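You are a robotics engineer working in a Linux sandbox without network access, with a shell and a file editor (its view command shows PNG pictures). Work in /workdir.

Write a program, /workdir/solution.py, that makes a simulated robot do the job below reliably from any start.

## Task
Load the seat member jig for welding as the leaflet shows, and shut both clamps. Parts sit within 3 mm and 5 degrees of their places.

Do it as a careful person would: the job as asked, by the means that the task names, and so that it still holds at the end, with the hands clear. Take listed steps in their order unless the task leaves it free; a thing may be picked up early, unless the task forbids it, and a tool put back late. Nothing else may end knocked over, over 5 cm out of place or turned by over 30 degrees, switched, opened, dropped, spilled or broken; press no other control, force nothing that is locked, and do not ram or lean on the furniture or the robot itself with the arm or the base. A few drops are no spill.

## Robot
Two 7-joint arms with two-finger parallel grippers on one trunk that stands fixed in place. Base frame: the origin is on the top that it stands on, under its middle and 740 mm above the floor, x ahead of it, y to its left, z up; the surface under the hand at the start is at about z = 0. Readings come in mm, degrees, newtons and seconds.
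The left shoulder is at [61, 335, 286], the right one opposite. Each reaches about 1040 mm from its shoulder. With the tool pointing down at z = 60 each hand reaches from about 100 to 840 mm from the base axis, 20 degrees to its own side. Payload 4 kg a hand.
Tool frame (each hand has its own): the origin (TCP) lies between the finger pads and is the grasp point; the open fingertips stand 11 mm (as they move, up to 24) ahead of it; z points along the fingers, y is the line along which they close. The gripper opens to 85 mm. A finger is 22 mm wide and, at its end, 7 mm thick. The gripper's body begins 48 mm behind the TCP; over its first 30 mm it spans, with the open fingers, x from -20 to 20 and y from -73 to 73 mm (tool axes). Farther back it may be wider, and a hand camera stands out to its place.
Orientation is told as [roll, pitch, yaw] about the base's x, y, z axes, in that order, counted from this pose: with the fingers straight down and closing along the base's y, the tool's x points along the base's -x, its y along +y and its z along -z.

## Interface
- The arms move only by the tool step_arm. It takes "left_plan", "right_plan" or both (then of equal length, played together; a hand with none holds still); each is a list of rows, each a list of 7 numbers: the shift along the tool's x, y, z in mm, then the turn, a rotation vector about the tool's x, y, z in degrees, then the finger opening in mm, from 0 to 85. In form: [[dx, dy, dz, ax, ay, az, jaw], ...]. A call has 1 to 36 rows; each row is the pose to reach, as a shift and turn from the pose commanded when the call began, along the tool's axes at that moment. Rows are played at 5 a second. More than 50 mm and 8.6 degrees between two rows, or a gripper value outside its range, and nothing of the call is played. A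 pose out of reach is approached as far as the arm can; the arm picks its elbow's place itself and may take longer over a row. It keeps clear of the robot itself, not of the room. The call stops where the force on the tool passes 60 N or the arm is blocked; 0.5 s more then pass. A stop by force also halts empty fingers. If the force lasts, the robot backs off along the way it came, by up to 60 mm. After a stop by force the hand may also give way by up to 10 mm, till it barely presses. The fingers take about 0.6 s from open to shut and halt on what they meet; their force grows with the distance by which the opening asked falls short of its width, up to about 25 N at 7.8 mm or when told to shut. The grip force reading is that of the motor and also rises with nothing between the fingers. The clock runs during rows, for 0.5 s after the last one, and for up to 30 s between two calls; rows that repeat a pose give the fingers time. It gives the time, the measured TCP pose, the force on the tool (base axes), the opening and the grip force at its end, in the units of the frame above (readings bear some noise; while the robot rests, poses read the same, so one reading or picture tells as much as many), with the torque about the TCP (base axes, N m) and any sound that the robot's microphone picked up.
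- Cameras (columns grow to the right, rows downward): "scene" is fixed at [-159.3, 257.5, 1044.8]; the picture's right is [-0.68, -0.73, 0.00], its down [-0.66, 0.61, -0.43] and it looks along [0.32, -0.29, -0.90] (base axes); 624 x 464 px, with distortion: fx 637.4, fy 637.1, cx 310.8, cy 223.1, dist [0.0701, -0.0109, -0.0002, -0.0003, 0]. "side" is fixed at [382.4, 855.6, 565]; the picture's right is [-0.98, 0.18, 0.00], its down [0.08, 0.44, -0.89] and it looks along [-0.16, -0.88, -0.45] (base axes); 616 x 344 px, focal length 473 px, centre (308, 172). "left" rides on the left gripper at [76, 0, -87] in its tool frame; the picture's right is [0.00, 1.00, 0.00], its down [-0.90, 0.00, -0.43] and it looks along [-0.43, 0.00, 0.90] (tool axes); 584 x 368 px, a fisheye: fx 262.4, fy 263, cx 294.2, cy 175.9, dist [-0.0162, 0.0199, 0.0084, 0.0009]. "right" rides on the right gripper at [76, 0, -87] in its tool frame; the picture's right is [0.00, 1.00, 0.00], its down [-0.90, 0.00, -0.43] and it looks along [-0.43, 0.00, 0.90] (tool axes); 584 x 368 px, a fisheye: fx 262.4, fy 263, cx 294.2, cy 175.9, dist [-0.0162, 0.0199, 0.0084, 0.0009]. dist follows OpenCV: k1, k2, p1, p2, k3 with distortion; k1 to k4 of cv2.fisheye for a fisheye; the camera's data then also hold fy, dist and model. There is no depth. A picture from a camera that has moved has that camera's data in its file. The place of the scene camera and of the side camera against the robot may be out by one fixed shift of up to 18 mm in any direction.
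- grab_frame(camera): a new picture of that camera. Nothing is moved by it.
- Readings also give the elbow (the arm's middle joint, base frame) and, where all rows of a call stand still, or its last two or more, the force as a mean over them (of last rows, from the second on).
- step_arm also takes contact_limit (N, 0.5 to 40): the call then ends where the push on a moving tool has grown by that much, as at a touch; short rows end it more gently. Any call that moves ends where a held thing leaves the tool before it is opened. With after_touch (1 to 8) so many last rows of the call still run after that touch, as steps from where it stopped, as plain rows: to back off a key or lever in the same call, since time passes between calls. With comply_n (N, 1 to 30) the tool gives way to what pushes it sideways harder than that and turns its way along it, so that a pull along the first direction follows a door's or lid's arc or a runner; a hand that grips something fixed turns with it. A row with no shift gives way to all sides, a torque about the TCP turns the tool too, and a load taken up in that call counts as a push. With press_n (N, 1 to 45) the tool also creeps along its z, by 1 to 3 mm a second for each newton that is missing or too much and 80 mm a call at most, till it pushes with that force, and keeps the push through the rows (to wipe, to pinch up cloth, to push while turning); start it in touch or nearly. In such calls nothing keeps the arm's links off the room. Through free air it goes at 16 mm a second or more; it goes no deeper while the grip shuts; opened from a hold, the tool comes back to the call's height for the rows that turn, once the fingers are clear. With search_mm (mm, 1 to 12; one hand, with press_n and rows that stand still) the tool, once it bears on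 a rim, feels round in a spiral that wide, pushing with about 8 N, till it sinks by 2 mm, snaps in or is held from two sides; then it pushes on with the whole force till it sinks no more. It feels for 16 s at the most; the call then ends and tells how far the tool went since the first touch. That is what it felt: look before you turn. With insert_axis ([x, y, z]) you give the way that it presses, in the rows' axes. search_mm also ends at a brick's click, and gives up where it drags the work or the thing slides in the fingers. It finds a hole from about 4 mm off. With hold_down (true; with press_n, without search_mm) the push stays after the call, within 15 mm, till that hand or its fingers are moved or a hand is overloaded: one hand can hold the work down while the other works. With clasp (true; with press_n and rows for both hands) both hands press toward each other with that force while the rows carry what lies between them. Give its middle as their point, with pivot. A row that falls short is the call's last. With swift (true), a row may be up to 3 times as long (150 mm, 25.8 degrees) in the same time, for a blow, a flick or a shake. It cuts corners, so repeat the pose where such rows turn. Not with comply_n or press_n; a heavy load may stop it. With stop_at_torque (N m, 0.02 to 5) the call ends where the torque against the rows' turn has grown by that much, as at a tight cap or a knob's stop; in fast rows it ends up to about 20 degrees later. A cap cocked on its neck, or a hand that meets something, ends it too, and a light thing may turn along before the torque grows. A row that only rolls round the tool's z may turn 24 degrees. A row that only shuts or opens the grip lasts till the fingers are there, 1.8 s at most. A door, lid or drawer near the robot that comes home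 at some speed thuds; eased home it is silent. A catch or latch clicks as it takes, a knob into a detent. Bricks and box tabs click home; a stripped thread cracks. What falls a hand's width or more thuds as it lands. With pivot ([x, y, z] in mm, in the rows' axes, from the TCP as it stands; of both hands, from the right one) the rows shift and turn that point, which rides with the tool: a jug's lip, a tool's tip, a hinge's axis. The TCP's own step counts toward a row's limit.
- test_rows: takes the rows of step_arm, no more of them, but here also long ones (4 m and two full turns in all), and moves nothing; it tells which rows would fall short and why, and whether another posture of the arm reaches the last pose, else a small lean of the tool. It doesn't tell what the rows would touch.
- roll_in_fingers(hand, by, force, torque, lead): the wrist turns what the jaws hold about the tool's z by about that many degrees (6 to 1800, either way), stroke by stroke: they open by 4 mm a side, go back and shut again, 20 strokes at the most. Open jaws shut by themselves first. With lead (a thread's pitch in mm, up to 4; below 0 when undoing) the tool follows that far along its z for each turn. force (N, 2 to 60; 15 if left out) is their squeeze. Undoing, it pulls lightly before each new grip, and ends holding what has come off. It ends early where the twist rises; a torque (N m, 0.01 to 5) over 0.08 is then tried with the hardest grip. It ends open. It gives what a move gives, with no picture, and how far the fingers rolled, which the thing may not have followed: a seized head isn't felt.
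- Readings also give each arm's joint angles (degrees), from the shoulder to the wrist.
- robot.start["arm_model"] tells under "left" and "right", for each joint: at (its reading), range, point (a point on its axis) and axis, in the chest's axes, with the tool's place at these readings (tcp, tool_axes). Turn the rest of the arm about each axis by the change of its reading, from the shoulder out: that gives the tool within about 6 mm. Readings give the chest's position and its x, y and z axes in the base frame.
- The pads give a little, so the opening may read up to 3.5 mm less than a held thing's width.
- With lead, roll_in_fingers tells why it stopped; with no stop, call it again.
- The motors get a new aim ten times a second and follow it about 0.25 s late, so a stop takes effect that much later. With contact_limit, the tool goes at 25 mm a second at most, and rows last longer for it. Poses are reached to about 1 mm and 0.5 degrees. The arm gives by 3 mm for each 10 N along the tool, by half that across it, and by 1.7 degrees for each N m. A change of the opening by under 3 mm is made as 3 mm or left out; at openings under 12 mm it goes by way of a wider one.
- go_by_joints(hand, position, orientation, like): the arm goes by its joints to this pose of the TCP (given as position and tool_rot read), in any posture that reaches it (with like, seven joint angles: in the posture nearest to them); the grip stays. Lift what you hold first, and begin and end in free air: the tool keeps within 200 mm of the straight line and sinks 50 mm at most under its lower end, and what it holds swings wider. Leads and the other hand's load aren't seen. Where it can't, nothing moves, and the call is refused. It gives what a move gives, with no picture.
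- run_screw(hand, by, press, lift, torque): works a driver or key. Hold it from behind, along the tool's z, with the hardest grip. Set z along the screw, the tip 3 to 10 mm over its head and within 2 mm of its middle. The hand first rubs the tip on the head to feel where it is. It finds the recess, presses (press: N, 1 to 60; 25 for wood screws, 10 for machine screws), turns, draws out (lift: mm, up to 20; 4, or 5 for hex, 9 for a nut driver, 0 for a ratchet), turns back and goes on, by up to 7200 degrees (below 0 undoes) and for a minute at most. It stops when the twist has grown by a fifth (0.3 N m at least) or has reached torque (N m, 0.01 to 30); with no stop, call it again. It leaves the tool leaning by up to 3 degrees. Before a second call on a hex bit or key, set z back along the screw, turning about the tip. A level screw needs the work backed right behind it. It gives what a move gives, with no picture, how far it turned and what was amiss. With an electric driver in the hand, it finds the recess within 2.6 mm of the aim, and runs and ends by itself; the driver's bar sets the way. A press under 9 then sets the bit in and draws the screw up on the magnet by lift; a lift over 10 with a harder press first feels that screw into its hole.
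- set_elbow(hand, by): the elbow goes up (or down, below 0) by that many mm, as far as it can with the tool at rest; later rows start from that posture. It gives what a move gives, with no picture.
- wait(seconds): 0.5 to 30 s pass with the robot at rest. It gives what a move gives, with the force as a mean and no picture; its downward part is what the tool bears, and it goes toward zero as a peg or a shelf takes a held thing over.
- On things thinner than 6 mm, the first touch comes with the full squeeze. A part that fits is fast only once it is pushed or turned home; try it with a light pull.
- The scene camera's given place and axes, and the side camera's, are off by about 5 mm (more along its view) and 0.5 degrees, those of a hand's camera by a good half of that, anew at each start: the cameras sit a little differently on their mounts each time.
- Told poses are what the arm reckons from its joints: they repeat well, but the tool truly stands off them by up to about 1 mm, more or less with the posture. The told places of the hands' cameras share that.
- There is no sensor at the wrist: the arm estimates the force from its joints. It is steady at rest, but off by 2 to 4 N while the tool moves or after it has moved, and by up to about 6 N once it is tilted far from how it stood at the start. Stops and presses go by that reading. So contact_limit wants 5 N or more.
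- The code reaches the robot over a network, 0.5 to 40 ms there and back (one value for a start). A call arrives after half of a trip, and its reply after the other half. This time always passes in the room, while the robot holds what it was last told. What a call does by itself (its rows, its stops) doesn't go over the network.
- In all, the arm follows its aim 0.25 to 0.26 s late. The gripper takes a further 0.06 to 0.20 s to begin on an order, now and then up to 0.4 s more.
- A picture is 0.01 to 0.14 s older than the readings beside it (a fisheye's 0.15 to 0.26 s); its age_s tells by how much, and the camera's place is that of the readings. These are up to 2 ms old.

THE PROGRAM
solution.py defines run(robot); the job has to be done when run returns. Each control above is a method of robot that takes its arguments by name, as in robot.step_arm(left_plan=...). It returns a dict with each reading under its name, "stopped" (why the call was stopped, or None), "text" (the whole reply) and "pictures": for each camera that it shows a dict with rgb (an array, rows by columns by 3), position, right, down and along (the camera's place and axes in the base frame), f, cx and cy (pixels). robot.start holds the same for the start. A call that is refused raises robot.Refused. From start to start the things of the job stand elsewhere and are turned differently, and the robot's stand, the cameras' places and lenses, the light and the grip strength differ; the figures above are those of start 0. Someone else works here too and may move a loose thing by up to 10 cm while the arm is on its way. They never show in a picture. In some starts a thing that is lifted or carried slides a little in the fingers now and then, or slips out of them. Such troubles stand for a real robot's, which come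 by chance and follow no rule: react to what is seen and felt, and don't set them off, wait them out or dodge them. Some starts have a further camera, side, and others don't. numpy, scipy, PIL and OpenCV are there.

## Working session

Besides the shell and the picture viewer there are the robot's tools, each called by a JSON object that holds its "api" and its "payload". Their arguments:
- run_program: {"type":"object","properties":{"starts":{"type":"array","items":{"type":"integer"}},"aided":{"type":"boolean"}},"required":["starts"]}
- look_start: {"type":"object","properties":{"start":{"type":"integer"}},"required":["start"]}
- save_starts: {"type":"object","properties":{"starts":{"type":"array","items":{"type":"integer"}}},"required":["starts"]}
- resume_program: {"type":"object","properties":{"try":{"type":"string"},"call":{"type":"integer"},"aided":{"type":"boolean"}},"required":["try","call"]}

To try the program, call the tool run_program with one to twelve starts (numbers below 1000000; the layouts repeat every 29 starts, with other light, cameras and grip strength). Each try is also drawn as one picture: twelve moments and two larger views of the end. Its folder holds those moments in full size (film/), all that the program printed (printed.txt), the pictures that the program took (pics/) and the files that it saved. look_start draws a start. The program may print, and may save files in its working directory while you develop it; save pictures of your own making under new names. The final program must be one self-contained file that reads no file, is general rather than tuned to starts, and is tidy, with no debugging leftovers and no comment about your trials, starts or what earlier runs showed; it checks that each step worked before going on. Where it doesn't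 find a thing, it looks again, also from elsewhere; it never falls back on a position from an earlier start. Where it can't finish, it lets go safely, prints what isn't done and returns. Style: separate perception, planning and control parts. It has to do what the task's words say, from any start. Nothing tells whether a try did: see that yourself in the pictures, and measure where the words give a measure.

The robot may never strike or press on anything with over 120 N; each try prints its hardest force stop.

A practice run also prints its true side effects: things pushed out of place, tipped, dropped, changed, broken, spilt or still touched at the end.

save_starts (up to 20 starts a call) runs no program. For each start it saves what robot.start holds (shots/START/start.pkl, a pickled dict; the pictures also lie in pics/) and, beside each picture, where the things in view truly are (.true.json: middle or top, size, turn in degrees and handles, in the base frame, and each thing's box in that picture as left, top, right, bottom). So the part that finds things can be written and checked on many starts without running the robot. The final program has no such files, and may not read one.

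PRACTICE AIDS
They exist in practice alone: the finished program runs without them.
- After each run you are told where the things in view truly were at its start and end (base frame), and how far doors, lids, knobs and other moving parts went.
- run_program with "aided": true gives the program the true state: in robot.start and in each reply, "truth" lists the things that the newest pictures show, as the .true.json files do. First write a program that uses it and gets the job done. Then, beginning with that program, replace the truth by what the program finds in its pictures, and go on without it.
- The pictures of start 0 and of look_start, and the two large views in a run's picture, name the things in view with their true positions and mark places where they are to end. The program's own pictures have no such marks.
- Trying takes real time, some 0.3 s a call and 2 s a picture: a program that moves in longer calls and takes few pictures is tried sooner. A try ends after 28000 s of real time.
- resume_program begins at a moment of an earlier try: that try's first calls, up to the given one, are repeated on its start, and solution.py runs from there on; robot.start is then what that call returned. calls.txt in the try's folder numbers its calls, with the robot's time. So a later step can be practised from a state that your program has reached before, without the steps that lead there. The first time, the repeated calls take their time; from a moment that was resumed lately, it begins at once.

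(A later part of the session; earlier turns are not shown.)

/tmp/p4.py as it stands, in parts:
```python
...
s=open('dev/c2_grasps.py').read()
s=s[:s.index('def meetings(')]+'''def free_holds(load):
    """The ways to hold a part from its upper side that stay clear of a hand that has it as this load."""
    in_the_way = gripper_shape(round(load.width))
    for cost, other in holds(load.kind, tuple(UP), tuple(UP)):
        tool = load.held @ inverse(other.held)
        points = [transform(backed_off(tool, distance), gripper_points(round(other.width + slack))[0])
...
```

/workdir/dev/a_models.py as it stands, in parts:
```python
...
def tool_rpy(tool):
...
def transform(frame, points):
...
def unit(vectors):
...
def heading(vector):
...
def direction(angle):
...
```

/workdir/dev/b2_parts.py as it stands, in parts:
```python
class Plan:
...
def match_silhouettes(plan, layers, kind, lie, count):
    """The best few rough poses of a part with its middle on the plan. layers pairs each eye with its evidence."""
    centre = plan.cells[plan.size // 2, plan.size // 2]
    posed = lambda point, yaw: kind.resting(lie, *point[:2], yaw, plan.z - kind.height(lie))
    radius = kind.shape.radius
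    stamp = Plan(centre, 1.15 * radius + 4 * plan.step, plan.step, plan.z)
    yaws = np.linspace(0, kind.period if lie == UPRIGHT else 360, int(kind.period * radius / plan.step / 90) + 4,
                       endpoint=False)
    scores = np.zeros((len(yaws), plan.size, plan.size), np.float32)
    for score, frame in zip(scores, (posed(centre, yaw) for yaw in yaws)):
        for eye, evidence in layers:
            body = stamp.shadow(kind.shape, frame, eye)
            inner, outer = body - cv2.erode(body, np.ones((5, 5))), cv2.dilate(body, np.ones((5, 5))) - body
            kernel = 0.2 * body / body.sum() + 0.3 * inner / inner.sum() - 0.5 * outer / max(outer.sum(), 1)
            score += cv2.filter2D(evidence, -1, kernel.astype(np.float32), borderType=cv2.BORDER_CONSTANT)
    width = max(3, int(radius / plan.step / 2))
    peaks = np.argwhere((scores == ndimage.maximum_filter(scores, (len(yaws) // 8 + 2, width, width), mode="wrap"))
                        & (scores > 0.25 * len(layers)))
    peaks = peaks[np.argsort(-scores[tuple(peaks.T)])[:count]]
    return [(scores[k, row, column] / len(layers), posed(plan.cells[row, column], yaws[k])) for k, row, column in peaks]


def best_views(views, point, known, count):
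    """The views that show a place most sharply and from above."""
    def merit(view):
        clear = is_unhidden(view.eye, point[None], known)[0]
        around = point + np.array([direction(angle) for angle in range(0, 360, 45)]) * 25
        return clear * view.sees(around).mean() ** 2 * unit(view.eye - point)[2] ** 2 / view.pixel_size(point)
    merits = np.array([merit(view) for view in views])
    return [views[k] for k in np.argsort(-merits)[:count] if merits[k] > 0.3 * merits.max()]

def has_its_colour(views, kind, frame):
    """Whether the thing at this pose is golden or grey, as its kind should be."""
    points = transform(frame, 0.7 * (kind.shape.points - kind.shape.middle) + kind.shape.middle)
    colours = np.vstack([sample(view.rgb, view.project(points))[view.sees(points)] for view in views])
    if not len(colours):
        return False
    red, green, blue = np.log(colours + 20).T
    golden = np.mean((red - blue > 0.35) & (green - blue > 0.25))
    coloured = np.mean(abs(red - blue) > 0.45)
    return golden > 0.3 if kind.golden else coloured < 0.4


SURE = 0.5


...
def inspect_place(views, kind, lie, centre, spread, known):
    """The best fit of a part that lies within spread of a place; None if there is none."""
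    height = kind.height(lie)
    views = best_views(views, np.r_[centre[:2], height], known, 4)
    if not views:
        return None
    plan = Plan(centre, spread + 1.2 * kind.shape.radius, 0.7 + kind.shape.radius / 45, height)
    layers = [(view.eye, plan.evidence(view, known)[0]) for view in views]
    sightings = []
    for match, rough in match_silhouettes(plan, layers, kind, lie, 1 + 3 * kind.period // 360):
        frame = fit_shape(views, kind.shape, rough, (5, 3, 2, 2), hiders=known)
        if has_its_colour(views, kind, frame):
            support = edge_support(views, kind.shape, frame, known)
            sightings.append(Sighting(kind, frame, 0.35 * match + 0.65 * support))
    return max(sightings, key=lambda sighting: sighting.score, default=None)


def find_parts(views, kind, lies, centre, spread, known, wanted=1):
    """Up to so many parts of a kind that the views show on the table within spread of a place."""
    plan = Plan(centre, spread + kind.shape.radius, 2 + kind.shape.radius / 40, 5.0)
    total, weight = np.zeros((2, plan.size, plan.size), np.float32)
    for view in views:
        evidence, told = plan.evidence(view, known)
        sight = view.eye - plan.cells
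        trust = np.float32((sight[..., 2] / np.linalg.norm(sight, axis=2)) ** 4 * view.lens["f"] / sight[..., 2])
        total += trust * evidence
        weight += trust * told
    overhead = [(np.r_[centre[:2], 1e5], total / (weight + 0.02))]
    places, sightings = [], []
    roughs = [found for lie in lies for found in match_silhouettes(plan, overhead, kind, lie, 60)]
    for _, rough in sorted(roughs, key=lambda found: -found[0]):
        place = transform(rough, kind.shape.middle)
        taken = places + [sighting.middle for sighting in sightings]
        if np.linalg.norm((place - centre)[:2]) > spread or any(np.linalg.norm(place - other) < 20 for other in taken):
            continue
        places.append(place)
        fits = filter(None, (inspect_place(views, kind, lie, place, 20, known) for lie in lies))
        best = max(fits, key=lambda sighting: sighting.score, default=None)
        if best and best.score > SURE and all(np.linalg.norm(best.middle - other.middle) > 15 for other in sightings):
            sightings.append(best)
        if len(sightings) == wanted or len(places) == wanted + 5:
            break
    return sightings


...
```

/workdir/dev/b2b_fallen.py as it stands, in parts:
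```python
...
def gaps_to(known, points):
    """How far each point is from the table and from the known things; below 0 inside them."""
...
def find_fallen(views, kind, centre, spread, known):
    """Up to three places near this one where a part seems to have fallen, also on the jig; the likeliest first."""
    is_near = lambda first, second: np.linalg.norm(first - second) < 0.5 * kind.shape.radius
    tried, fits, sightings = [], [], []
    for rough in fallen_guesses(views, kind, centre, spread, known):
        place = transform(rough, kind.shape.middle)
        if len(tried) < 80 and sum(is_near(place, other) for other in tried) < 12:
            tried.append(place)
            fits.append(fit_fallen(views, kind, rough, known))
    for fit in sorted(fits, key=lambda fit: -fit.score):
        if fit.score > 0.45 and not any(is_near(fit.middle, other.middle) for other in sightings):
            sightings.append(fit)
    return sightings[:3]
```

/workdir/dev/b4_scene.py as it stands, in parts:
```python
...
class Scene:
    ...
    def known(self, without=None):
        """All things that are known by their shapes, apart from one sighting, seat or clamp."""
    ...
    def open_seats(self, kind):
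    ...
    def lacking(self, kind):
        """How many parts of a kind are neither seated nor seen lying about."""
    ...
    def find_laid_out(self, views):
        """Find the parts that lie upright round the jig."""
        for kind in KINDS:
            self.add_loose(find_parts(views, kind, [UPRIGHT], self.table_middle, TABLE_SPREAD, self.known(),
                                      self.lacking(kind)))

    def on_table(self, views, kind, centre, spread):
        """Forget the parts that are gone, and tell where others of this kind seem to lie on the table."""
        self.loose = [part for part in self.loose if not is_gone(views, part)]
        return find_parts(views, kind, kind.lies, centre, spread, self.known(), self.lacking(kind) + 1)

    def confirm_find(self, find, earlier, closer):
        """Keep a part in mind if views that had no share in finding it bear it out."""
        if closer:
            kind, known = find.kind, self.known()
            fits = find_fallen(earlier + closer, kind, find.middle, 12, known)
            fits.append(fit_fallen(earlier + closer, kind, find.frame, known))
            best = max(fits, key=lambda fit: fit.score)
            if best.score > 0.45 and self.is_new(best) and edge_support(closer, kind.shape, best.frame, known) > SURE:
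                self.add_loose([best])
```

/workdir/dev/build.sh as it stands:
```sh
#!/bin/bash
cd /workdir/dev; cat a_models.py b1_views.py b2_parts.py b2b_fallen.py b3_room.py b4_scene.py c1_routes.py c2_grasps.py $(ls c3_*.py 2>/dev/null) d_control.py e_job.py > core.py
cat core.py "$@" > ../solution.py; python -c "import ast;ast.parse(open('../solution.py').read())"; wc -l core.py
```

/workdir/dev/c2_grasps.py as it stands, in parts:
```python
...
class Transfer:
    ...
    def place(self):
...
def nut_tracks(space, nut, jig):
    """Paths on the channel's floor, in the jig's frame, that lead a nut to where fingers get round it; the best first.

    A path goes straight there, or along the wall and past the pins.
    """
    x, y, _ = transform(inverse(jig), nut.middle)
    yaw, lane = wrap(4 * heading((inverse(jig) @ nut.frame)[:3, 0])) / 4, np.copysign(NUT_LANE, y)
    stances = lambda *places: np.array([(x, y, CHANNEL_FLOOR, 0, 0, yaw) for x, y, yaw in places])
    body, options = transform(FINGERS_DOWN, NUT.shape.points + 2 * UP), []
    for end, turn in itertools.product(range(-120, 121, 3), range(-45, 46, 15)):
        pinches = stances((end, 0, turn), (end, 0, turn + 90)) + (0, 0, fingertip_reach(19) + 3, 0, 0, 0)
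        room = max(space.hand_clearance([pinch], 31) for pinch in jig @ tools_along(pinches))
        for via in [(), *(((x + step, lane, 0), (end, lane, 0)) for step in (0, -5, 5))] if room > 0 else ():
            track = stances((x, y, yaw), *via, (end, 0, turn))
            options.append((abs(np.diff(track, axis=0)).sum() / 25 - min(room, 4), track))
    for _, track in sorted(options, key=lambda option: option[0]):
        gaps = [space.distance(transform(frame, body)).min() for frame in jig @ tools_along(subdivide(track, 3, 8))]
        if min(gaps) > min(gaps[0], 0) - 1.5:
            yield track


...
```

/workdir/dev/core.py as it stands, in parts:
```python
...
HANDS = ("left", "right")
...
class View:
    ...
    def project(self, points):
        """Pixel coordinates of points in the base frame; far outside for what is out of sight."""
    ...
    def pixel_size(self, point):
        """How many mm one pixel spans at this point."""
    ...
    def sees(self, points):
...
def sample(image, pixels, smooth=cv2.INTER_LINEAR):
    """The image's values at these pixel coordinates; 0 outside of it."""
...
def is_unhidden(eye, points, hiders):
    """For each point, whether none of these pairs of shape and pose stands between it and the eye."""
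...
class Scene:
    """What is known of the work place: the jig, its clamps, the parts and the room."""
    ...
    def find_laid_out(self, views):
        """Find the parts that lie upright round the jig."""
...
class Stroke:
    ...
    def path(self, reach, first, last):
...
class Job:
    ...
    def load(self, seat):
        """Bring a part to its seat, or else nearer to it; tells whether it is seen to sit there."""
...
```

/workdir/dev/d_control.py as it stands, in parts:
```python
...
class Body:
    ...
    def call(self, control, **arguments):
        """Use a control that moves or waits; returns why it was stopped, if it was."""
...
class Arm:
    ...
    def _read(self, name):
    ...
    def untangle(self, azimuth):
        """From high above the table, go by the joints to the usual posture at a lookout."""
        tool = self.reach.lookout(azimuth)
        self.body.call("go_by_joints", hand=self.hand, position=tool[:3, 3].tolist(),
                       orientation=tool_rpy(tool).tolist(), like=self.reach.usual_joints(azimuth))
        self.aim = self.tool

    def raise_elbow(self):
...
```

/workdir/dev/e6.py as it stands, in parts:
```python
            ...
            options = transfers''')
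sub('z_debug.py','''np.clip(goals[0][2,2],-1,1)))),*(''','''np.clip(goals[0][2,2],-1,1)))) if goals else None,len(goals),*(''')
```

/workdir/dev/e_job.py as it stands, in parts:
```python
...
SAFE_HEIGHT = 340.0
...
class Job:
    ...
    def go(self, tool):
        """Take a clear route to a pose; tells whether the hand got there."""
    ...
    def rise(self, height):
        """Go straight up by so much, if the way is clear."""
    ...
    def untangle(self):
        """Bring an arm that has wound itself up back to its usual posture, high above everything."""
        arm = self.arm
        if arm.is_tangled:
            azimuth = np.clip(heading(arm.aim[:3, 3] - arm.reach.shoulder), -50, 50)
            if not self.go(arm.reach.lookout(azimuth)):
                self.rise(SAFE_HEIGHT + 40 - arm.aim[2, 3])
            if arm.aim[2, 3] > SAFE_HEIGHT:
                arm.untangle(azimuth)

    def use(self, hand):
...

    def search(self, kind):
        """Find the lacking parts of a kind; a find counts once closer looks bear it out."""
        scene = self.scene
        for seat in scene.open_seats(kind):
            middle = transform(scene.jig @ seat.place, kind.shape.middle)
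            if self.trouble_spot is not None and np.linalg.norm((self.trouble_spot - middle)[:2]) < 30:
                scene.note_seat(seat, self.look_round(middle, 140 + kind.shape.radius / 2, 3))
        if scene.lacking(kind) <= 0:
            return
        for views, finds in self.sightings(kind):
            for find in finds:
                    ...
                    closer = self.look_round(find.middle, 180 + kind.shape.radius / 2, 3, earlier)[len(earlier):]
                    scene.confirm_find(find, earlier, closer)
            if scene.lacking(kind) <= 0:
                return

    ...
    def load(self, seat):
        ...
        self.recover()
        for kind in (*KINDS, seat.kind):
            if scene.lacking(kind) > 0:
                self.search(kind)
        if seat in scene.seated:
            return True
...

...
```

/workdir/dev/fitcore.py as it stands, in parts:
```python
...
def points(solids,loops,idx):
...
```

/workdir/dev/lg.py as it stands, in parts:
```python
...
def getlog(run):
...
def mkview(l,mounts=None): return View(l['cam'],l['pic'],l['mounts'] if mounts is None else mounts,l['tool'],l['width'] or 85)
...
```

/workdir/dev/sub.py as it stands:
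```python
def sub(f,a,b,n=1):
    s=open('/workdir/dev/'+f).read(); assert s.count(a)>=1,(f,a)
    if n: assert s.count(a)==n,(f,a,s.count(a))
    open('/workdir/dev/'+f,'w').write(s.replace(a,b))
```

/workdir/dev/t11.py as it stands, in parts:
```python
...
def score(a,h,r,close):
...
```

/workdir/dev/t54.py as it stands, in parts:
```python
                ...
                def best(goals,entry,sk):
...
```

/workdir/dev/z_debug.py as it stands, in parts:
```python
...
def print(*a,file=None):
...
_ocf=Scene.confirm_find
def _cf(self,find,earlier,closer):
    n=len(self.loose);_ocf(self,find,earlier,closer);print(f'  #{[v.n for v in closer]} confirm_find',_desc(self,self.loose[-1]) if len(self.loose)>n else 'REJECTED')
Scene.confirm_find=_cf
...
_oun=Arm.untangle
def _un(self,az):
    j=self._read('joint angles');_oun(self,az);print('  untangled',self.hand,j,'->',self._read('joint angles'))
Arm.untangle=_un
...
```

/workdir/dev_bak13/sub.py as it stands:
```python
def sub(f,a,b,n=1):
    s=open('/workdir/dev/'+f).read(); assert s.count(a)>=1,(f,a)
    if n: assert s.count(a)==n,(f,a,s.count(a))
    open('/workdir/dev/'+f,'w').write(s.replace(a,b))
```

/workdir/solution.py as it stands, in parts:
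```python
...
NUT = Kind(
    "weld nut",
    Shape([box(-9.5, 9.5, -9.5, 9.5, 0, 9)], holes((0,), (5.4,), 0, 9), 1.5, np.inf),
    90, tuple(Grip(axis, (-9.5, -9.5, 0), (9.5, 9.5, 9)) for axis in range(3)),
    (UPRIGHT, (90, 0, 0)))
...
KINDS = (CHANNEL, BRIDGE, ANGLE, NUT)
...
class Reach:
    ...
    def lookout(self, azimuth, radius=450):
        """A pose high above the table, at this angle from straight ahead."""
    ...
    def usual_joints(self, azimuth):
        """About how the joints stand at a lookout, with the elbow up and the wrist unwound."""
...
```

View /workdir/pics/a.png

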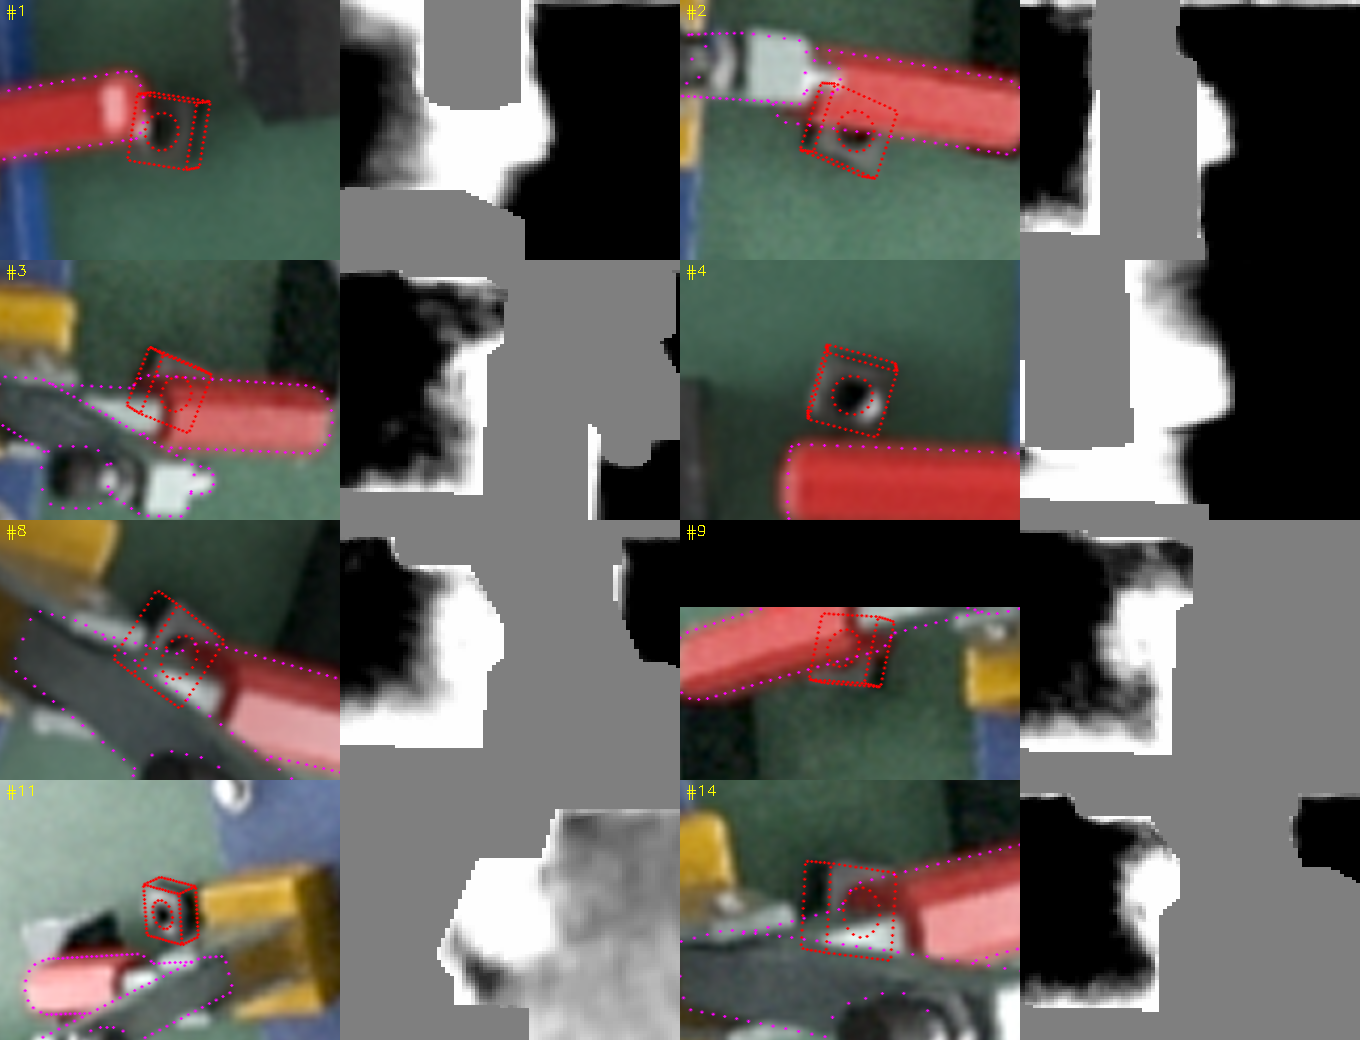

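```bash
cd /workdir; grep -n "has_its_colour\|best_views" dev/[a-e]_*.py dev/b[0-9]*.py dev/c[0-9]*.py; cat > dev/t79.py <<'E'
import sys;sys.path.insert(0,'/workdir/dev')
from lg import *
import glob
out={}
for run in sys.argv[2:]:
    try:
        L=getlog(run);ns=[n for n,l in enumerate(L) if 'take_stock' in l['tag'] and l['cam'] in HANDS]
        ref=L[ns[-1]+1]
    except Exception as e: print(run,'skip',e);continue
    views=[mkview(L[n],ref['mounts']) for n in ns];t=time.process_time()
    sc=Scene();sc.jig=ref['jig'];sc.find_laid_out(views)
    out[run]=([(p.kind.name,p.middle,p.frame,p.score) for p in sc.loose],time.process_time()-t)
pickle.dump(out,open(sys.argv[1],'wb'))
E
R=$(ls runs | grep -E "^(022|026|029|030|032|033|034|035)_"); echo $R | wc -w; A=$(echo $R | tr ' ' '\n' | awk 'NR%2'); B=$(echo $R | tr ' ' '\n' | awk '!(NR%2)'); echo $A > data/runsA; echo $B > data/runsB
export OMP_NUM_THREADS=1 OPENBLAS_NUM_THREADS=1; (python dev/t79.py data/det_oldA.pkl $A & sleep 5; python dev/t79.py data/det_oldB.pkl $B; wait) 2>&1 | tail
```

```text
dev/e_job.py:177:                    earlier = best_views(views, find.middle, scene.known(), 2)
dev/b2_parts.py:56:def best_views(views, point, known, count):
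dev/b2_parts.py:66:def has_its_colour(views, kind, frame):
dev/b2_parts.py:96:    views = best_views(views, np.r_[centre[:2], height], known, 4)
dev/b2_parts.py:104:        if has_its_colour(views, kind, frame):
dev/b2b_fallen.py:109:    if abs(gaps_to(known, transform(frame, kind.shape.points)).min()) > 2.5 or not has_its_colour(views, kind, frame):
61
026_start103 skip [Errno 2] No such file or directory: '/workdir/runs/026_start103/log.pkl'
026_start105 skip [Errno 2] No such file or directory: '/workdir/runs/026_start105/log.pkl'
026_start107 skip [Errno 2] No such file or directory: '/workdir/runs/026_start107/log.pkl'
026_start108 skip [Errno 2] No such file or directory: '/workdir/runs/026_start108/log.pkl'
026_start112 skip [Errno 2] No such file or directory: '/workdir/runs/026_start112/log.pkl'
```

```bash
cd /workdir; cat > /tmp/ed1.py <<'E'
import sys;sys.path.insert(0,'/workdir/dev')
from sub import sub
sub('b2_parts.py','''    def merit(view):
        clear = is_unhidden(view.eye, point[None], known)[0]
        around = point + np.array([direction(angle) for angle in range(0, 360, 45)]) * 25
        return clear * view.sees(around).mean() ** 2 * unit(view.eye - point)[2] ** 2 / view.pixel_size(point)
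    merits''','''    def merit(view):
        shown = is_unhidden(view.eye, point + 9 * ring, known).mean() * view.sees(point + 25 * ring).mean()
        return (shown * unit(view.eye - point)[2]) ** 2 / view.pixel_size(point)

    ring = np.array([direction(angle) for angle in range(0, 360, 45)])
    merits''',1)
sub('b2_parts.py','''def has_its_colour(views, kind, frame):''','''def has_its_colour(views, kind, frame, known):''',1)
sub('b2_parts.py','''    colours = np.vstack([sample(view.rgb, view.project(points))[view.sees(points)] for view in views])
''','''    colours = np.vstack([sample(view.rgb, view.project(points))[view.sees(points) & is_unhidden(view.eye, points, known)]
                         for view in views])
''',1)
sub('b2_parts.py','has_its_colour(views, kind, frame):\n            support','has_its_colour(views, kind, frame, known):\n            support',1)
sub('b2b_fallen.py','''    if abs(gaps_to(known, transform(frame, kind.shape.points)).min()) > 2.5 or not has_its_colour(views, kind, frame):
''','''    is_resting = abs(gaps_to(known, transform(frame, kind.shape.points)).min()) <= 2.5
    if not (is_resting and has_its_colour(views, kind, frame, known)):
''',1)
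sub('b2_parts.py','(scores > 0.25 * len(layers))','(scores > 0.15 * len(layers))',1)
sub('b2_parts.py','match_silhouettes(plan, layers, kind, lie, 1 + 3 * kind.period // 360)','match_silhouettes(plan, layers, kind, lie, 4)',1)
E
python /tmp/ed1.py; grep -n "period" dev/a_models.py | head; awk 'length>120' dev/[a-e]_*.py dev/b[0-9]*.py dev/c[0-9]*.py | head -3; python dev/t79.py /tmp/x.pkl 035_start145; python -c "
import pickle;print([(k,m.round(1),round(float(s),2)) for k,m,f,s in pickle.load(open('/tmp/x.pkl','rb'))['035_start145'][0]])"
```

```text
280:    """A kind of part. It looks the same after a turn by period.
286:    period: int
304:        return [frame @ pose(rpy=(0, 0, turn)) for turn in range(0, 360, self.period)]
        v=body.view(c,r['pictures'][c]); log.append(dict(cam=c,tag=tag,pic=r['pictures'][c],tool=v.tool,truth=r.get('truth'))); return v
                print(arm.hand,np.round(arm.stance),q,arm._read('joint angles')[2],np.round(arm.reach.posture(arm.tool[None])[2]),round(time.time()-T0),body.readings['t']); return True
    colours = np.vstack([sample(view.rgb, view.project(points))[view.sees(points) & is_unhidden(view.eye, points, known)]
[('channel', array([168. ,  19.7,   7.9]), 0.83), ('bridge bracket', array([  75.1, -158.9,   12.3]), 0.79), ('angle bracket', array([268.7, 264.7,  20.8]), 0.7), ('weld nut', array([132.3, 248.4,   4.5]), 0.72), ('weld nut', array([292.2, 198.3,   4.5]), 0.53)]
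```

```bash
cd /workdir; cat > /tmp/ed2.py <<'E'
import sys;sys.path.insert(0,'/workdir/dev')
from sub import sub
sub('b2_parts.py','''    colours = np.vstack([sample(view.rgb, view.project(points))[view.sees(points) & is_unhidden(view.eye, points, known)]
                         for view in views])
''','''    shown = [points[view.sees(points) & is_unhidden(view.eye, points, known)] for view in views]
    colours = np.vstack([sample(view.rgb, view.project(own)) for view, own in zip(views, shown)])
''',1)
E
python /tmp/ed2.py; python - <<'E'
import sys;sys.path.insert(0,'/workdir/dev')
from lg import *
print(sample(np.zeros((5,5,3),np.float32),np.zeros((0,2))).shape)
E
export OMP_NUM_THREADS=1 OPENBLAS_NUM_THREADS=1; (python dev/t79.py data/det_newA.pkl $(cat data/runsA) & sleep 5; python dev/t79.py data/det_newB.pkl $(cat data/runsB); wait) 2>&1 | grep -v skip | tail
cat > dev/t80.py <<'E'
import pickle,numpy as np
ld=lambda n:{**pickle.load(open(f'/workdir/data/det_{n}A.pkl','rb')),**pickle.load(open(f'/workdir/data/det_{n}B.pkl','rb'))}
O,N=ld('old'),ld('new');lo=[]
for r in sorted(O):
    o,n=O[r][0],N[r][0];s=[]
    for k,m,f,sc in n:
        q=min(o,key=lambda q:np.linalg.norm(q[1]-m));d=np.linalg.norm(q[1]-m);lo.append((round(float(sc),2),k[:4],r))
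        if d>0.8 or abs(sc-q[3])>.04: s.append(f'{k[:4]} {q[3]:.2f}>{sc:.2f} d={d:.1f}')
    if s or len(o)!=5 or len(n)!=5: print(r,len(o),len(n),s)
print(sorted(lo)[:10]);print(np.mean([v[1] for v in O.values()]),np.mean([v[1] for v in N.values()]),len(O))
E
python dev/t80.py
```

```text
(0, 3)
030_start309 5 5 ['angl 0.59>0.66 d=0.5']
035_start145 4 5 ['weld 0.70>0.53 d=72.3']
[(0.53, 'weld', '035_start145'), (0.57, 'weld', '030_start299'), (0.58, 'chan', '022_start209'), (0.58, 'chan', '033_start133'), (0.59, 'angl', '022_start206'), (0.59, 'chan', '022_start210'), (0.59, 'weld', '022_start205'), (0.59, 'weld', '033_start133'), (0.6, 'chan', '026_start110'), (0.61, 'angl', '026_start110')]
5.508178443017857 6.565727066678574 56
```

```bash
cd /workdir; cat > /tmp/ed3.py <<'E'
import sys;sys.path.insert(0,'/workdir/dev')
from sub import sub
sub('b2_parts.py','''SURE = 0.5
''','''# How well a part has to fit the pictures to be worth a closer look, to count as seen, and to be no look-alike.
LIKELY, SURE, CERTAIN = 0.45, 0.5, 0.57
''',1)
sub('b2_parts.py','''def find_parts(views, kind, lies, centre, spread, known, wanted=1):
    """Up to so many parts of a kind that the views show on the table within spread of a place."""''','''def find_parts(views, kind, lies, centre, spread, known, wanted, least):
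    """Up to so many parts of a kind that the views show on the table near a place, with more than the least score."""''',1)
sub('b2_parts.py','if best and best.score > SURE and all(','if best and best.score > least and all(',1)
sub('b2b_fallen.py','fit.score > 0.45 and','fit.score > LIKELY and',1)
sub('b4_scene.py','''                                      self.lacking(kind)))''','''                                      self.lacking(kind), SURE))''',1)
sub('b4_scene.py','''self.known(), self.lacking(kind) + 1)''','''self.known(), self.lacking(kind) + 2, LIKELY)''',1)
sub('b4_scene.py','def confirm_find(self, find, earlier, closer):','def confirm_find(self, find, earlier, closer, least):',1)
sub('b4_scene.py','if best.score > 0.45 and self.is_new','if best.score > least and self.is_new',1)
sub('e_job.py','''    def search(self, kind):
        """Find the lacking parts of a kind; a find counts once closer looks bear it out."""
        scene = self.scene
        for seat in scene.open_seats(kind):
''','''    def search(self, kind, least):
        """Find the lacking parts of a kind; a find counts once closer looks give it more than the least score."""
        scene = self.scene
        for seat in scene.open_seats(kind) if scene.lacking(kind) > 0 else ():
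''',1)
sub('e_job.py','scene.confirm_find(find, earlier, closer)','scene.confirm_find(find, earlier, closer, least)',1)
sub('e_job.py','''        for kind in (*KINDS, seat.kind):
            if scene.lacking(kind) > 0:
                self.search(kind)
''','''        for kind in KINDS:
            self.search(kind, CERTAIN if kind is NUT else LIKELY)
        self.search(seat.kind, LIKELY)
''',1)
sub('c2_grasps.py','''        for via in [(), *(((x + step, lane, 0), (end, lane, 0)) for step in (0, -5, 5))] if room > 0 else ():''','''        for via in [(), *(((x + step, lane, 0), (end, lane, 0)) for step in (0, -5, 5))] if room > -0.5 else ():''',1)
sub('z_debug.py','''def _cf(self,find,earlier,closer):
    n=len(self.loose);_ocf(self,find,earlier,closer);''','''def _cf(self,find,earlier,closer,least):
    n=len(self.loose);_ocf(self,find,earlier,closer,least);''',1)
E
python /tmp/ed3.py; dev/build.sh; awk 'length>120' solution.py; grep -n "find_parts\|0\.45" solution.py; time python dev/t76.py 81 | head -8; sed -n 1,259p dev/c1_routes.py
```

```text
2633 core.py
516:        slack = np.hypot(1.0, np.where(self.is_rim, 0.8, 0.45) / self.view.pixel_size(frame[:3, 3]))
621:        yellow += seen * ((red_ - blue_ > 0.6) & (green_ - blue_ > 0.45))
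713:    coloured = np.mean(abs(red - blue) > 0.45)
718:LIKELY, SURE, CERTAIN = 0.45, 0.5, 0.57
750:def find_parts(views, kind, lies, centre, spread, known, wanted, least):
1164:            self.add_loose(find_parts(views, kind, [UPRIGHT], self.table_middle, TABLE_SPREAD, self.known(),
1170:        return find_parts(views, kind, kind.lies, centre, spread, self.known(), self.lacking(kind) + 2, LIKELY)
[-24.54 -13.88  43.22] [180.    -0.   156.79]
5
[[-24.535003239843178, -13.877204984815307, -23.214901462699036], [-24.535003239843178, -16.0, 0.0], [-60.0, -16.0, 0.0], [-60.0, 0.0, -45.0]]
[[-24.535003239843178, -13.877204984815307, -23.214901462699036], [-29.535003239843178, -16.0, 0.0], [-60.0, -16.0, 0.0], [-60.0, 0.0, -45.0]]
[[-24.535003239843178, -13.877204984815307, -23.214901462699036], [-24.535003239843178, -16.0, 0.0], [-60.0, -16.0, 0.0], [-60.0, 0.0, 45.0]]
[[-24.535003239843178, -13.877204984815307, -23.214901462699036], [-29.535003239843178, -16.0, 0.0], [-60.0, -16.0, 0.0], [-60.0, 0.0, 45.0]]
[[-24.535003239843178, -13.877204984815307, -23.214901462699036], [-24.535003239843178, -16.0, 0.0], [-63.0, -16.0, 0.0], [-63.0, 0.0, -45.0]]
left True


# =============================================================================
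# Planning: reach, clearance, routes, viewpoints and grasps
# =============================================================================
# A stance is a tool's pose as six numbers: its position, how it leans from straight down
# about two level axes, and its yaw. The yaw isn't wrapped, so it also tells how far the
# wrist is wound. A path is an array of stances.

def stance_of(tool, yaw_near):
    turn = Rotation.from_matrix((tool @ FINGERS_DOWN)[:3, :3])
    yaw = 2 * heading(turn.as_quat()[[3, 2]])
    lean = (Rotation.from_rotvec(-yaw * UP, degrees=True) * turn).as_rotvec(degrees=True)
    return np.r_[tool[:3, 3], lean[:2], yaw_near + wrap(yaw - yaw_near)]


def tools_along(path):
    yaws, leans = (Rotation.from_rotvec(path[:, 3:] * axes, degrees=True) for axes in (UP, 1 - UP))
    tools = np.tile(np.eye(4), (len(path), 1, 1))
    tools[:, :3, :3], tools[:, :3, 3] = (yaws * leans).as_matrix(), path[:, :3]
    return tools @ FINGERS_DOWN


def subdivide(path, mm, degrees):
    """The same path in steps of at most this length and angle."""
    pieces = [path[:1]]
    for a, b in zip(path, path[1:]):
        count = max(np.linalg.norm(b[:3] - a[:3]) / mm, np.linalg.norm(b[3:] - a[3:]) / degrees)
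        pieces.append(np.linspace(a, b, int(np.ceil(count)) + 1)[1:])
    return np.vstack(pieces)


LINK_RADIUS = 52.0
HAND_BALLS = np.array([(0, -42, -50, 32), (0, 42, -50, 32), (82, 0, -100, 28), (50, 0, -160, 55), (0, 0, -250, 48)])


class Reach:
    """An arm's proportions, and what it reaches with its elbow up."""

    def __init__(self, start, hand):
        model = start["arm_model"][hand]
        points = np.array(start["chest position"]) + np.array(model["point"]) @ np.array(start["chest axes"])
        self.shoulder = np.r_[points[0, :2], points[1, 2]]
        self.upper_arm = np.linalg.norm(points[3] - points[1])
        self.forearm = np.linalg.norm(points[5] - points[3])
        self.hand_length = np.linalg.norm(np.subtract(model["tcp"], model["point"][5]))
        self.swing_sense = np.sign(model["axis"][0][2])
        self.roll_sense = np.sign(np.array(model["axis"][6]) @ np.array(model["tool_axes"][2]))
        self.outward = np.sign(self.shoulder[1])

    def stance(self, tool, wrist_angle=0.0):
        """The tool's stance with the wrist's last joint as near as can be to wrist_angle."""
        wrist = tool[:3, 3] - self.hand_length * tool[:3, 2]
        return stance_of(tool, heading(wrist - self.shoulder) + 180 - self.roll_sense * wrist_angle)

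    def posture(self, tools):
        """For each tool pose: the elbow, the wrist, how far it is wound, and the degrees to spare."""
        along = tools[:, :3, 2]
        wrist = tools[:, :3, 3] - self.hand_length * along
        span = np.linalg.norm(wrist - self.shoulder, axis=1)
        toward = unit(wrist - self.shoulder)
        sideways = unit(np.cross(UP, toward))
        foot = (span ** 2 + self.upper_arm ** 2 - self.forearm ** 2) / (2 * span)
        rise = np.sqrt(np.maximum(self.upper_arm ** 2 - foot ** 2, 0))
        elbow = self.shoulder + foot[:, None] * toward + rise[:, None] * np.cross(toward, sideways)
        lower = unit(wrist - elbow)
        angle = lambda a, b: np.degrees(np.arccos(np.clip(np.sum(a * b, 1), -1, 1)))
        bend, flex = angle(unit(elbow - self.shoulder), lower), angle(lower, along)
        hinge = unit(np.cross(lower, along))
        hinge *= np.where(np.sum(hinge * sideways, 1) < 0, -1, 1)[:, None]
        ahead = -tools[:, :3, 0]
        wound = np.degrees(np.arctan2(np.sum(ahead * hinge, 1), -np.sum(ahead * np.cross(along, hinge), 1)))
        off_axis = np.linalg.norm((wrist - self.shoulder)[:, :2], axis=1)
        spare = np.min([143 - bend, bend - 15, 112 - flex, flex - 8, 163 - abs(wound), (off_axis - 180) / 4,
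                        self._own_clearance(tools, elbow) / 2], 0)
        return elbow, wrist, wound, np.where(span < self.upper_arm + self.forearm, spare, -90)

    def _own_clearance(self, tools, elbow):
        """How clear the hand stays of its own upper arm and of the column under its shoulder."""
        balls = np.einsum("nij,kj->kni", tools[:, :3], np.insert(HAND_BALLS[:, :3], 3, 1, 1)) - self.shoulder
        gaps = []
        for link in (elbow - self.shoulder, -self.shoulder[2] * UP):
            share = np.clip(np.sum(balls * link, -1) / np.sum(link * link, -1), 0, 1)
            gaps.append(np.linalg.norm(balls - share[..., None] * link, axis=2) - HAND_BALLS[:, 3:])
        return np.min(gaps, (0, 1)) - LINK_RADIUS

    def spare(self, *tools):
        return self.posture(np.array(tools))[3].min()

    def can_follow(self, path):
        """Whether the whole path is in reach, apart from a beginning that leads into it."""
        _, _, wound, spare = self.posture(tools_along(subdivide(path, 20, 6)))
        first = np.argmax(spare > 0)
        return bool(first < 6 and np.all(spare[first:] > 0) and np.all(abs(np.diff(wound[first:])) < 250))

    def lookout(self, azimuth, radius=450):
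        """A pose high above the table, at this angle from straight ahead."""
        return tool_pose(np.r_[self.shoulder[:2], 380] + radius * direction(azimuth), (0, 0, azimuth + 180))

    def usual_joints(self, azimuth):
        """About how the joints stand at a lookout, with the elbow up and the wrist unwound."""
        return [float(self.swing_sense * azimuth), 15.0, 0.0, 80.0, 0.0, 85.0, 0.0]

    def parkings(self):
        """Where the hand can wait, off to its own side, while the other one works."""
        return [self.lookout(azimuth * self.outward, radius) for azimuth, radius in ((70, 330), (60, 420), (35, 400))]


@lru_cache(maxsize=None)
def gripper_points(opening):
    """Points on the gripper, and the clearance that each should keep."""
    points, margins = [], []
    for solid, margin in gripper_solids(opening):
        spacing = 4.0 if margin <= 1 else 2.2 * margin
        lower, upper = np.split(solid.corners, 2)
        middle = Solid(np.vstack([lower + (upper - lower) * k for k in (0.33, 0.67)]))
        points.append(np.vstack([solid.edge_points(spacing), middle.edge_points(2 * spacing)]))
        margins.append(np.full(len(points[-1]), margin))
    points, unique = np.unique(np.vstack(points).round(1), axis=0, return_index=True)
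    return points, np.concatenate(margins)[unique]


@dataclass(frozen=True, eq=False)
class Load:
    """A held part: its kind, the faces by which it is held, its pose in the tool's frame and its width there."""
    kind: Kind
    grip: Grip
    held: np.ndarray
    width: float

    @property
    def margin(self):
        """The room that it needs on its way, in case it tips in the fingers."""
        return 9 + 0.1 * self.kind.shape.radius


class Space:
    """The room and the things known by their shapes, for telling how clear a hand stays."""

    def __init__(self, room, things):
        self.room, self.things = room, things

    def adding(self, shape, frame):
        return Space(self.room, self.things + [(shape, frame)])

    def distance(self, points, within=25.0):
        result = self.room.distance(points) - 3
        for shape, frame in self.things:
            result = np.minimum(result, shape.distance(transform(inverse(frame), points), within))
        return result

    def hand_clearance(self, tools, opening):
        points, margins = gripper_points(round(opening))
        placed = np.vstack([transform(tool, points) for tool in tools])
        margins = np.tile(margins, len(tools))
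        over_table = (placed[:, 2] - margins).min()
        return float((self.distance(placed) - margins).min() if over_table > 0 else over_table - 2)

    def forearm_clearance(self, reach, tools):
        elbow, wrist, _, _ = reach.posture(np.array(tools))
        return float(self.distance(np.linspace(wrist, elbow, 12).reshape(-1, 3), 80.0).min() - LINK_RADIUS)

    def load_clearance(self, tools, load):
        points = transform(load.held, load.kind.shape.points[::3])
        placed = np.vstack([transform(tool, points) for tool in tools])
        return float(min(self.distance(placed).min(), placed[:, 2].min()))

    def in_sight(self, eye, point):
        """Whether nothing stands between an eye and a point."""
        ray = np.linspace(point + 25 * unit(eye - point), eye, 50)
        return self.distance(ray).min() > 0


TRAVEL_MARGIN = 10.0


def waypoints(reach, start, goal):
    """The stances that a route may pass: its ends, above its ends, and round the arm's shoulder."""
    levels = (100, 150, 210, 330)
    stances = [np.r_[end[:2], z, end[3:]] for end in (start, goal) for z in levels if z > end[2] + 10]
    for radius, azimuth, z in itertools.product((320, 450, 580), range(-100, 101, 25), levels):
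        place = np.r_[reach.shoulder[:2], z] + radius * direction(azimuth)
        stances += [np.r_[place, turn] for turn in (start[3:], goal[3:], (0, 0, azimuth + 180))]
    stances = np.array(stances)
    return np.vstack([start, goal, stances[reach.posture(tools_along(stances))[3] > 6]])


def routes(reach, space, start, goal, opening, load=None):
    """Clear ways from one stance to another, the shortest first; a load is carried low.

    Near its ends a way may be as tight as the ends themselves are.
    """
    def clearance(path):
        tools = tools_along(path)
        carried = np.inf if load is None else space.load_clearance(tools, load) - load.margin
        return min(space.hand_clearance(tools, opening) - TRAVEL_MARGIN, space.forearm_clearance(reach, tools), carried)

    stances = waypoints(reach, start, goal)
    at_ends = [min(0.0, clearance(end[None]) - 0.5) for end in (start, goal)]
    steps = stances[:, None] - stances
    lengths = np.linalg.norm(steps[..., :3], axis=2) + 1.5 * np.linalg.norm(steps[..., 3:], axis=2)
    costs = 60 + lengths * (1 if load is None else 1 + (stances[:, None, 2] + stances[:, 2]) / 300)

    @lru_cache(maxsize=None)
    def is_clear(*legs):
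        path = subdivide(stances[list(legs)], 12, 5)
        needed = np.min([np.where(np.linalg.norm(path[:, :3] - end[:3], axis=1) < 70, least, 0.0)
                         for end, least in zip(stances, at_ends)], 0)
        return reach.can_follow(stances[list(legs)]) and all(
            clearance(path[needed == least]) >= least for least in np.unique(needed))

    for _ in range(250):
        totals, before = csgraph.dijkstra(costs, indices=0, return_predecessors=True)
        if np.isinf(totals[1]):
            return
        way = [1]
        while way[0]:
            way.insert(0, before[way[0]])
        blocked = [k for k in way[1:-1] if not is_clear(k)]
        costs[blocked, :] = costs[:, blocked] = np.inf
        if not blocked:
            legs = list(zip(way, way[1:]))
            barred = next((leg for leg in legs if not is_clear(*leg)), None)
            if barred is None:
                yield stances[way]
            costs[barred or max(legs, key=lambda leg: lengths[leg])] = np.inf


def viewpoints(reach, space, point, distance, now, facing=None, avoid=()):
    """Tool poses from which the hand's camera sees a point from about this far, the handiest first.

    facing asks for a yaw or its opposite; avoid lists eyes that have had their look.
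    """
    options = []
    for yaw, tilt, stretch in itertools.product(range(0, 360, 15), (0, -15, 15, -30, 30), (1.0, 1.25, 1.6)):
        tool = tool_pose((0, 0, 0), (0, tilt, yaw))
        tool[:3, 3] = point - tool[:3, :3] @ (45 - 0.15 * stretch * distance, 0, stretch * distance - 87)
        eye = transform(tool, HAND_EYE)
        cost = abs(tilt) / 10 + 6 * (stretch - 1) + abs(reach.stance(tool)[5] - now[5]) / 120
        if facing is not None:
            cost += abs(wrap(2 * (yaw - facing))) / 20
        cost += sum(8 * np.exp(-(np.linalg.norm(eye - other) / 110) ** 2) for other in avoid)
        options.append((cost, tool, eye))
    spare = reach.posture(np.array([tool for _, tool, _ in options]))[3]
    for cost, tool, eye in sorted(itertools.compress(options, spare > 4), key=lambda option: option[0]):
        if space.hand_clearance([tool], JAW_OPEN) > 8 and (space.in_sight(eye, point) or tool[2, 3] > Room.CEILING):
            yield tool


def calibration_ring(reach, jig, now):
    """Three tool poses over the jig that face different ways, the nearest end first."""
    rings = []
    for along, across in itertools.product(range(-240, 241, 30), (0, -60, -120)):
        point = transform(jig, (along, across, 200))
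        yaws = heading(point - reach.shoulder) + np.array([70, 180, 290])
        tools = [tool_pose(point + 20 * direction(yaw), (0, 0, yaw)) for yaw in yaws]
        rings.append((np.hypot(along, across) + 30 * max(0, 8 - reach.spare(*tools)), tools))
    tools = min(rings, key=lambda ring: ring[0])[1]
    return min(tools, tools[::-1], key=lambda order: abs(reach.stance(order[0])[5] - now[5]))
real	0m23.962s
user	0m22.836s
sys	0m0.514s
```

```bash
cd /workdir; grep -n -B3 -A3 "go_by_joints" runs/035_start145/calls.txt | cut -c1-260 | tail -42; grep -c "go_by_joints was refused" runs/*/printed.txt | grep -v ":0"
```

```text
6-6 4.0 s test_rows
7-7 9.4 s step_arm
8-8 10.6 s step_arm
9:9 18.2 s go_by_joints
10-10 18.3 s test_rows
11-11 21.4 s step_arm
12-12 21.5 s test_rows
--
82-82 133.9 s grab_frame
83-83 134.9 s test_rows
84-84 137.6 s step_arm
85:85 141.3 s go_by_joints
86-86 141.4 s test_rows
87-87 145.9 s step_arm
88-88 146.2 s test_rows
--
468-468 1032.5 s step_arm
469-469 1032.5 s test_rows
470-470 1034.7 s step_arm
471:471 1041.3 s go_by_joints
472-472 1041.4 s test_rows
473-473 1041.5 s test_rows
474-474 1047.1 s step_arm
--
679-679 1466.5 s step_arm
680-680 1466.5 s test_rows
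681-681 1467.3 s step_arm
682:682 1485.0 s go_by_joints
683-683 1485.1 s test_rows
684-684 1487.9 s step_arm
685-685 1488.9 s wait
runs/023_start111/printed.txt:1
runs/035_start145/printed.txt:3
```

```bash
cd /workdir; grep -n -B14 -A2 "^682 " runs/035_start145/calls.txt | cut -c1-100; grep -n -B6 -A6 "go_by_joints was refused" runs/023_start111/debug.txt | cut -c1-250
```

```text
668-668 1453.0 s wait
669-669 1453.1 s grab_frame
670-670 1454.9 s step_arm
671-671 1456.5 s step_arm
672-672 1457.7 s step_arm
673-673 1459.8 s step_arm
674-674 1459.9 s test_rows
675-675 1464.8 s step_arm
676-676 1464.9 s test_rows
677-677 1465.7 s step_arm
678-678 1465.7 s test_rows
679-679 1466.5 s step_arm
680-680 1466.5 s test_rows
681-681 1467.3 s step_arm
682:682 1485.0 s go_by_joints
683-683 1485.1 s test_rows
684-684 1487.9 s step_arm
8-  t=675 do/load/turn_over/take/line_to/_pl left CL [  84.3 -158.6   21.5] [ -0.2   0.1 120. ] F [ 0.  -1.6  1.7] w 80.3 
9-  #16 gripped channel [-0.   0.2 -0.   0.   0.   0.1] true-est [-0.4 -2.1 -0. ] tilt 180 support 0.81
10-  take_over giver left [360.1   0.  430.1  -0.   86.   89.9] [-136.1  -21.7 -124.   125.1   88.4 -107.2  -40.6]
11-  #17 held channel change [-0.4  0.2  0.2 -0.  -1.5  0.1] support 0.71 true-est [ 0.2 -0.4  2.6] tilt 94
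12-  t=706 do/load/turn_over/_to/take_over/line_to/_pl right CL [360.8 -26.1 401.6] [-10.  -89.4  99.9] F [-0.6 -1.9 -0.6] w 80.1 
13-  SHORT do/load/turn_over/_to/take_over/use/untangle/go/travel left [405.9  42.  380. ] [  0.    0.  140.2] [7.6 0.6] [-103.9  -31.1 -106.4   69.7  149.9  -98.9 -150. ] ["left joints allow a turn about the tool's z of: [340.0, -40.0]"]
14:go_by_joints was refused: it found no way there; nothing moved
15-  t=727 do/load/recover/use/untangle/_un/untangle left ['hand', 'position', 'orientation', 'like'] [350.8  19.3 458.7] [-24.5  25.4  65.4] F [ 4.9 -0.1  4.2] w 81.2 stopped (right hand): the held thing left the tool
16-  untangled left [-104.5  -31.5 -106.4   69.3  149.2  -99.2 -150.6] -> [-51.3 -16.4 -60.3  93.2 135.8 -77.  -78. ]
17-  unreachable do/load/recover/use/go left [173. 640. 380.   0.   0. 250.] 20 1 is at the shoulder); short by 16.0 mm and 3.0 degrees; another posture of the arm reaches the last [-51. -16. -60.  93. 136. -77. -78.]
18-  unreachable do/load/recover/use/go left [173. 640. 380.   0.   0. 250.] 23 1 is at the shoulder); short by 20.0 mm and 1.0 degrees; another posture of the arm reaches the last [-51. -16. -60.  93. 136. -77. -78.]
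19-  unreachable do/load/recover/use/go left [173. 640. 380.   0.   0. 250.] 19 1 is at the shoulder); short by 20.0 mm and 4.0 degrees; another posture of the arm reaches the last [-51. -16. -60.  93. 136. -77. -78.]
20-  unreachable do/load/recover/use/go left [270. 694. 380.   0.   0. 240.] 22 1 is at the shoulder); short by 12.0 mm and 0.0 degrees; another posture of the arm reaches the last [-51. -16. -60.  93. 136. -77. -78.]
```

```bash
cd /workdir; sed -n 1,25p dev/a_models.py; cat > /tmp/ed4.py <<'E'
import sys;sys.path.insert(0,'/workdir/dev')
from sub import sub
sub('e_job.py','''        if arm.is_tangled:
            azimuth = np.clip(heading(arm.aim[:3, 3] - arm.reach.shoulder), -50, 50)
            if not self.go(arm.reach.lookout(azimuth)):
                self.rise(SAFE_HEIGHT + 40 - arm.aim[2, 3])
            if arm.aim[2, 3] > SAFE_HEIGHT:
                arm.untangle(azimuth)
''','''        nearest = np.clip(heading(arm.aim[:3, 3] - arm.reach.shoulder), -50, 50)
        for azimuth in (nearest, 0, 30 * arm.reach.outward) if arm.is_tangled else ():
            if not self.go(arm.reach.lookout(azimuth)):
                self.rise(SAFE_HEIGHT + 40 - arm.aim[2, 3])
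            if arm.aim[2, 3] < SAFE_HEIGHT or arm.untangle(azimuth):
                return
''',1)
sub('d_control.py','''        """From high above the table, go by the joints to the usual posture at a lookout."""
        tool = self.reach.lookout(azimuth)
        self.body.call("go_by_joints", hand=self.hand, position=tool[:3, 3].tolist(),
                       orientation=tool_rpy(tool).tolist(), like=self.reach.usual_joints(azimuth))
        self.aim = self.tool
''','''        """From high above the table, go by the joints to the usual posture at a lookout; tells whether it could."""
        tool = self.reach.lookout(azimuth)
        try:
            self.body.call("go_by_joints", hand=self.hand, position=tool[:3, 3].tolist(),
                           orientation=tool_rpy(tool).tolist(), like=self.reach.usual_joints(azimuth))
        except Setback:
            return False
        self.aim = self.tool
        return True
''',1)
sub('z_debug.py','''j=self._read('joint angles');_oun(self,az);print('  untangled',self.hand,j,'->',self._read('joint angles'))''','''j=self._read('joint angles');r=_oun(self,az);print('  untangled',r,round(az),self.hand,j,'->',self._read('joint angles'));return r''',1)
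E
python /tmp/ed4.py; dev/build.sh; awk 'length>120' solution.py; python -m pyflakes solution.py 2>&1 | head; cp solution.py final_v2.py; dev/build.sh z_debug.py z_inject2.py
```

```text
"""Load the seat member jig as its leaflet shows, and shut both clamps.

The leaflet's steps: the channel over the four pins, a weld nut on each white
pin, the angle bracket on the pin by the red clamp with its upright toward the
middle, the bridge bracket on the pin by the yellow clamp, both clamps shut.

The file has five parts: shapes, perception, planning, control and the job.
Lengths are in mm and angles in degrees; a pose is a 4 x 4 matrix.
"""
import heapq
import itertools
import time
from dataclasses import dataclass, replace
from functools import lru_cache, partial

import cv2
import numpy as np
from scipy import ndimage
from scipy.sparse import csgraph
from scipy.spatial.transform import Rotation

HANDS = ("left", "right")


# =============================================================================
2637 core.py
python3.13: No module named pyflakes
2637 core.py
```

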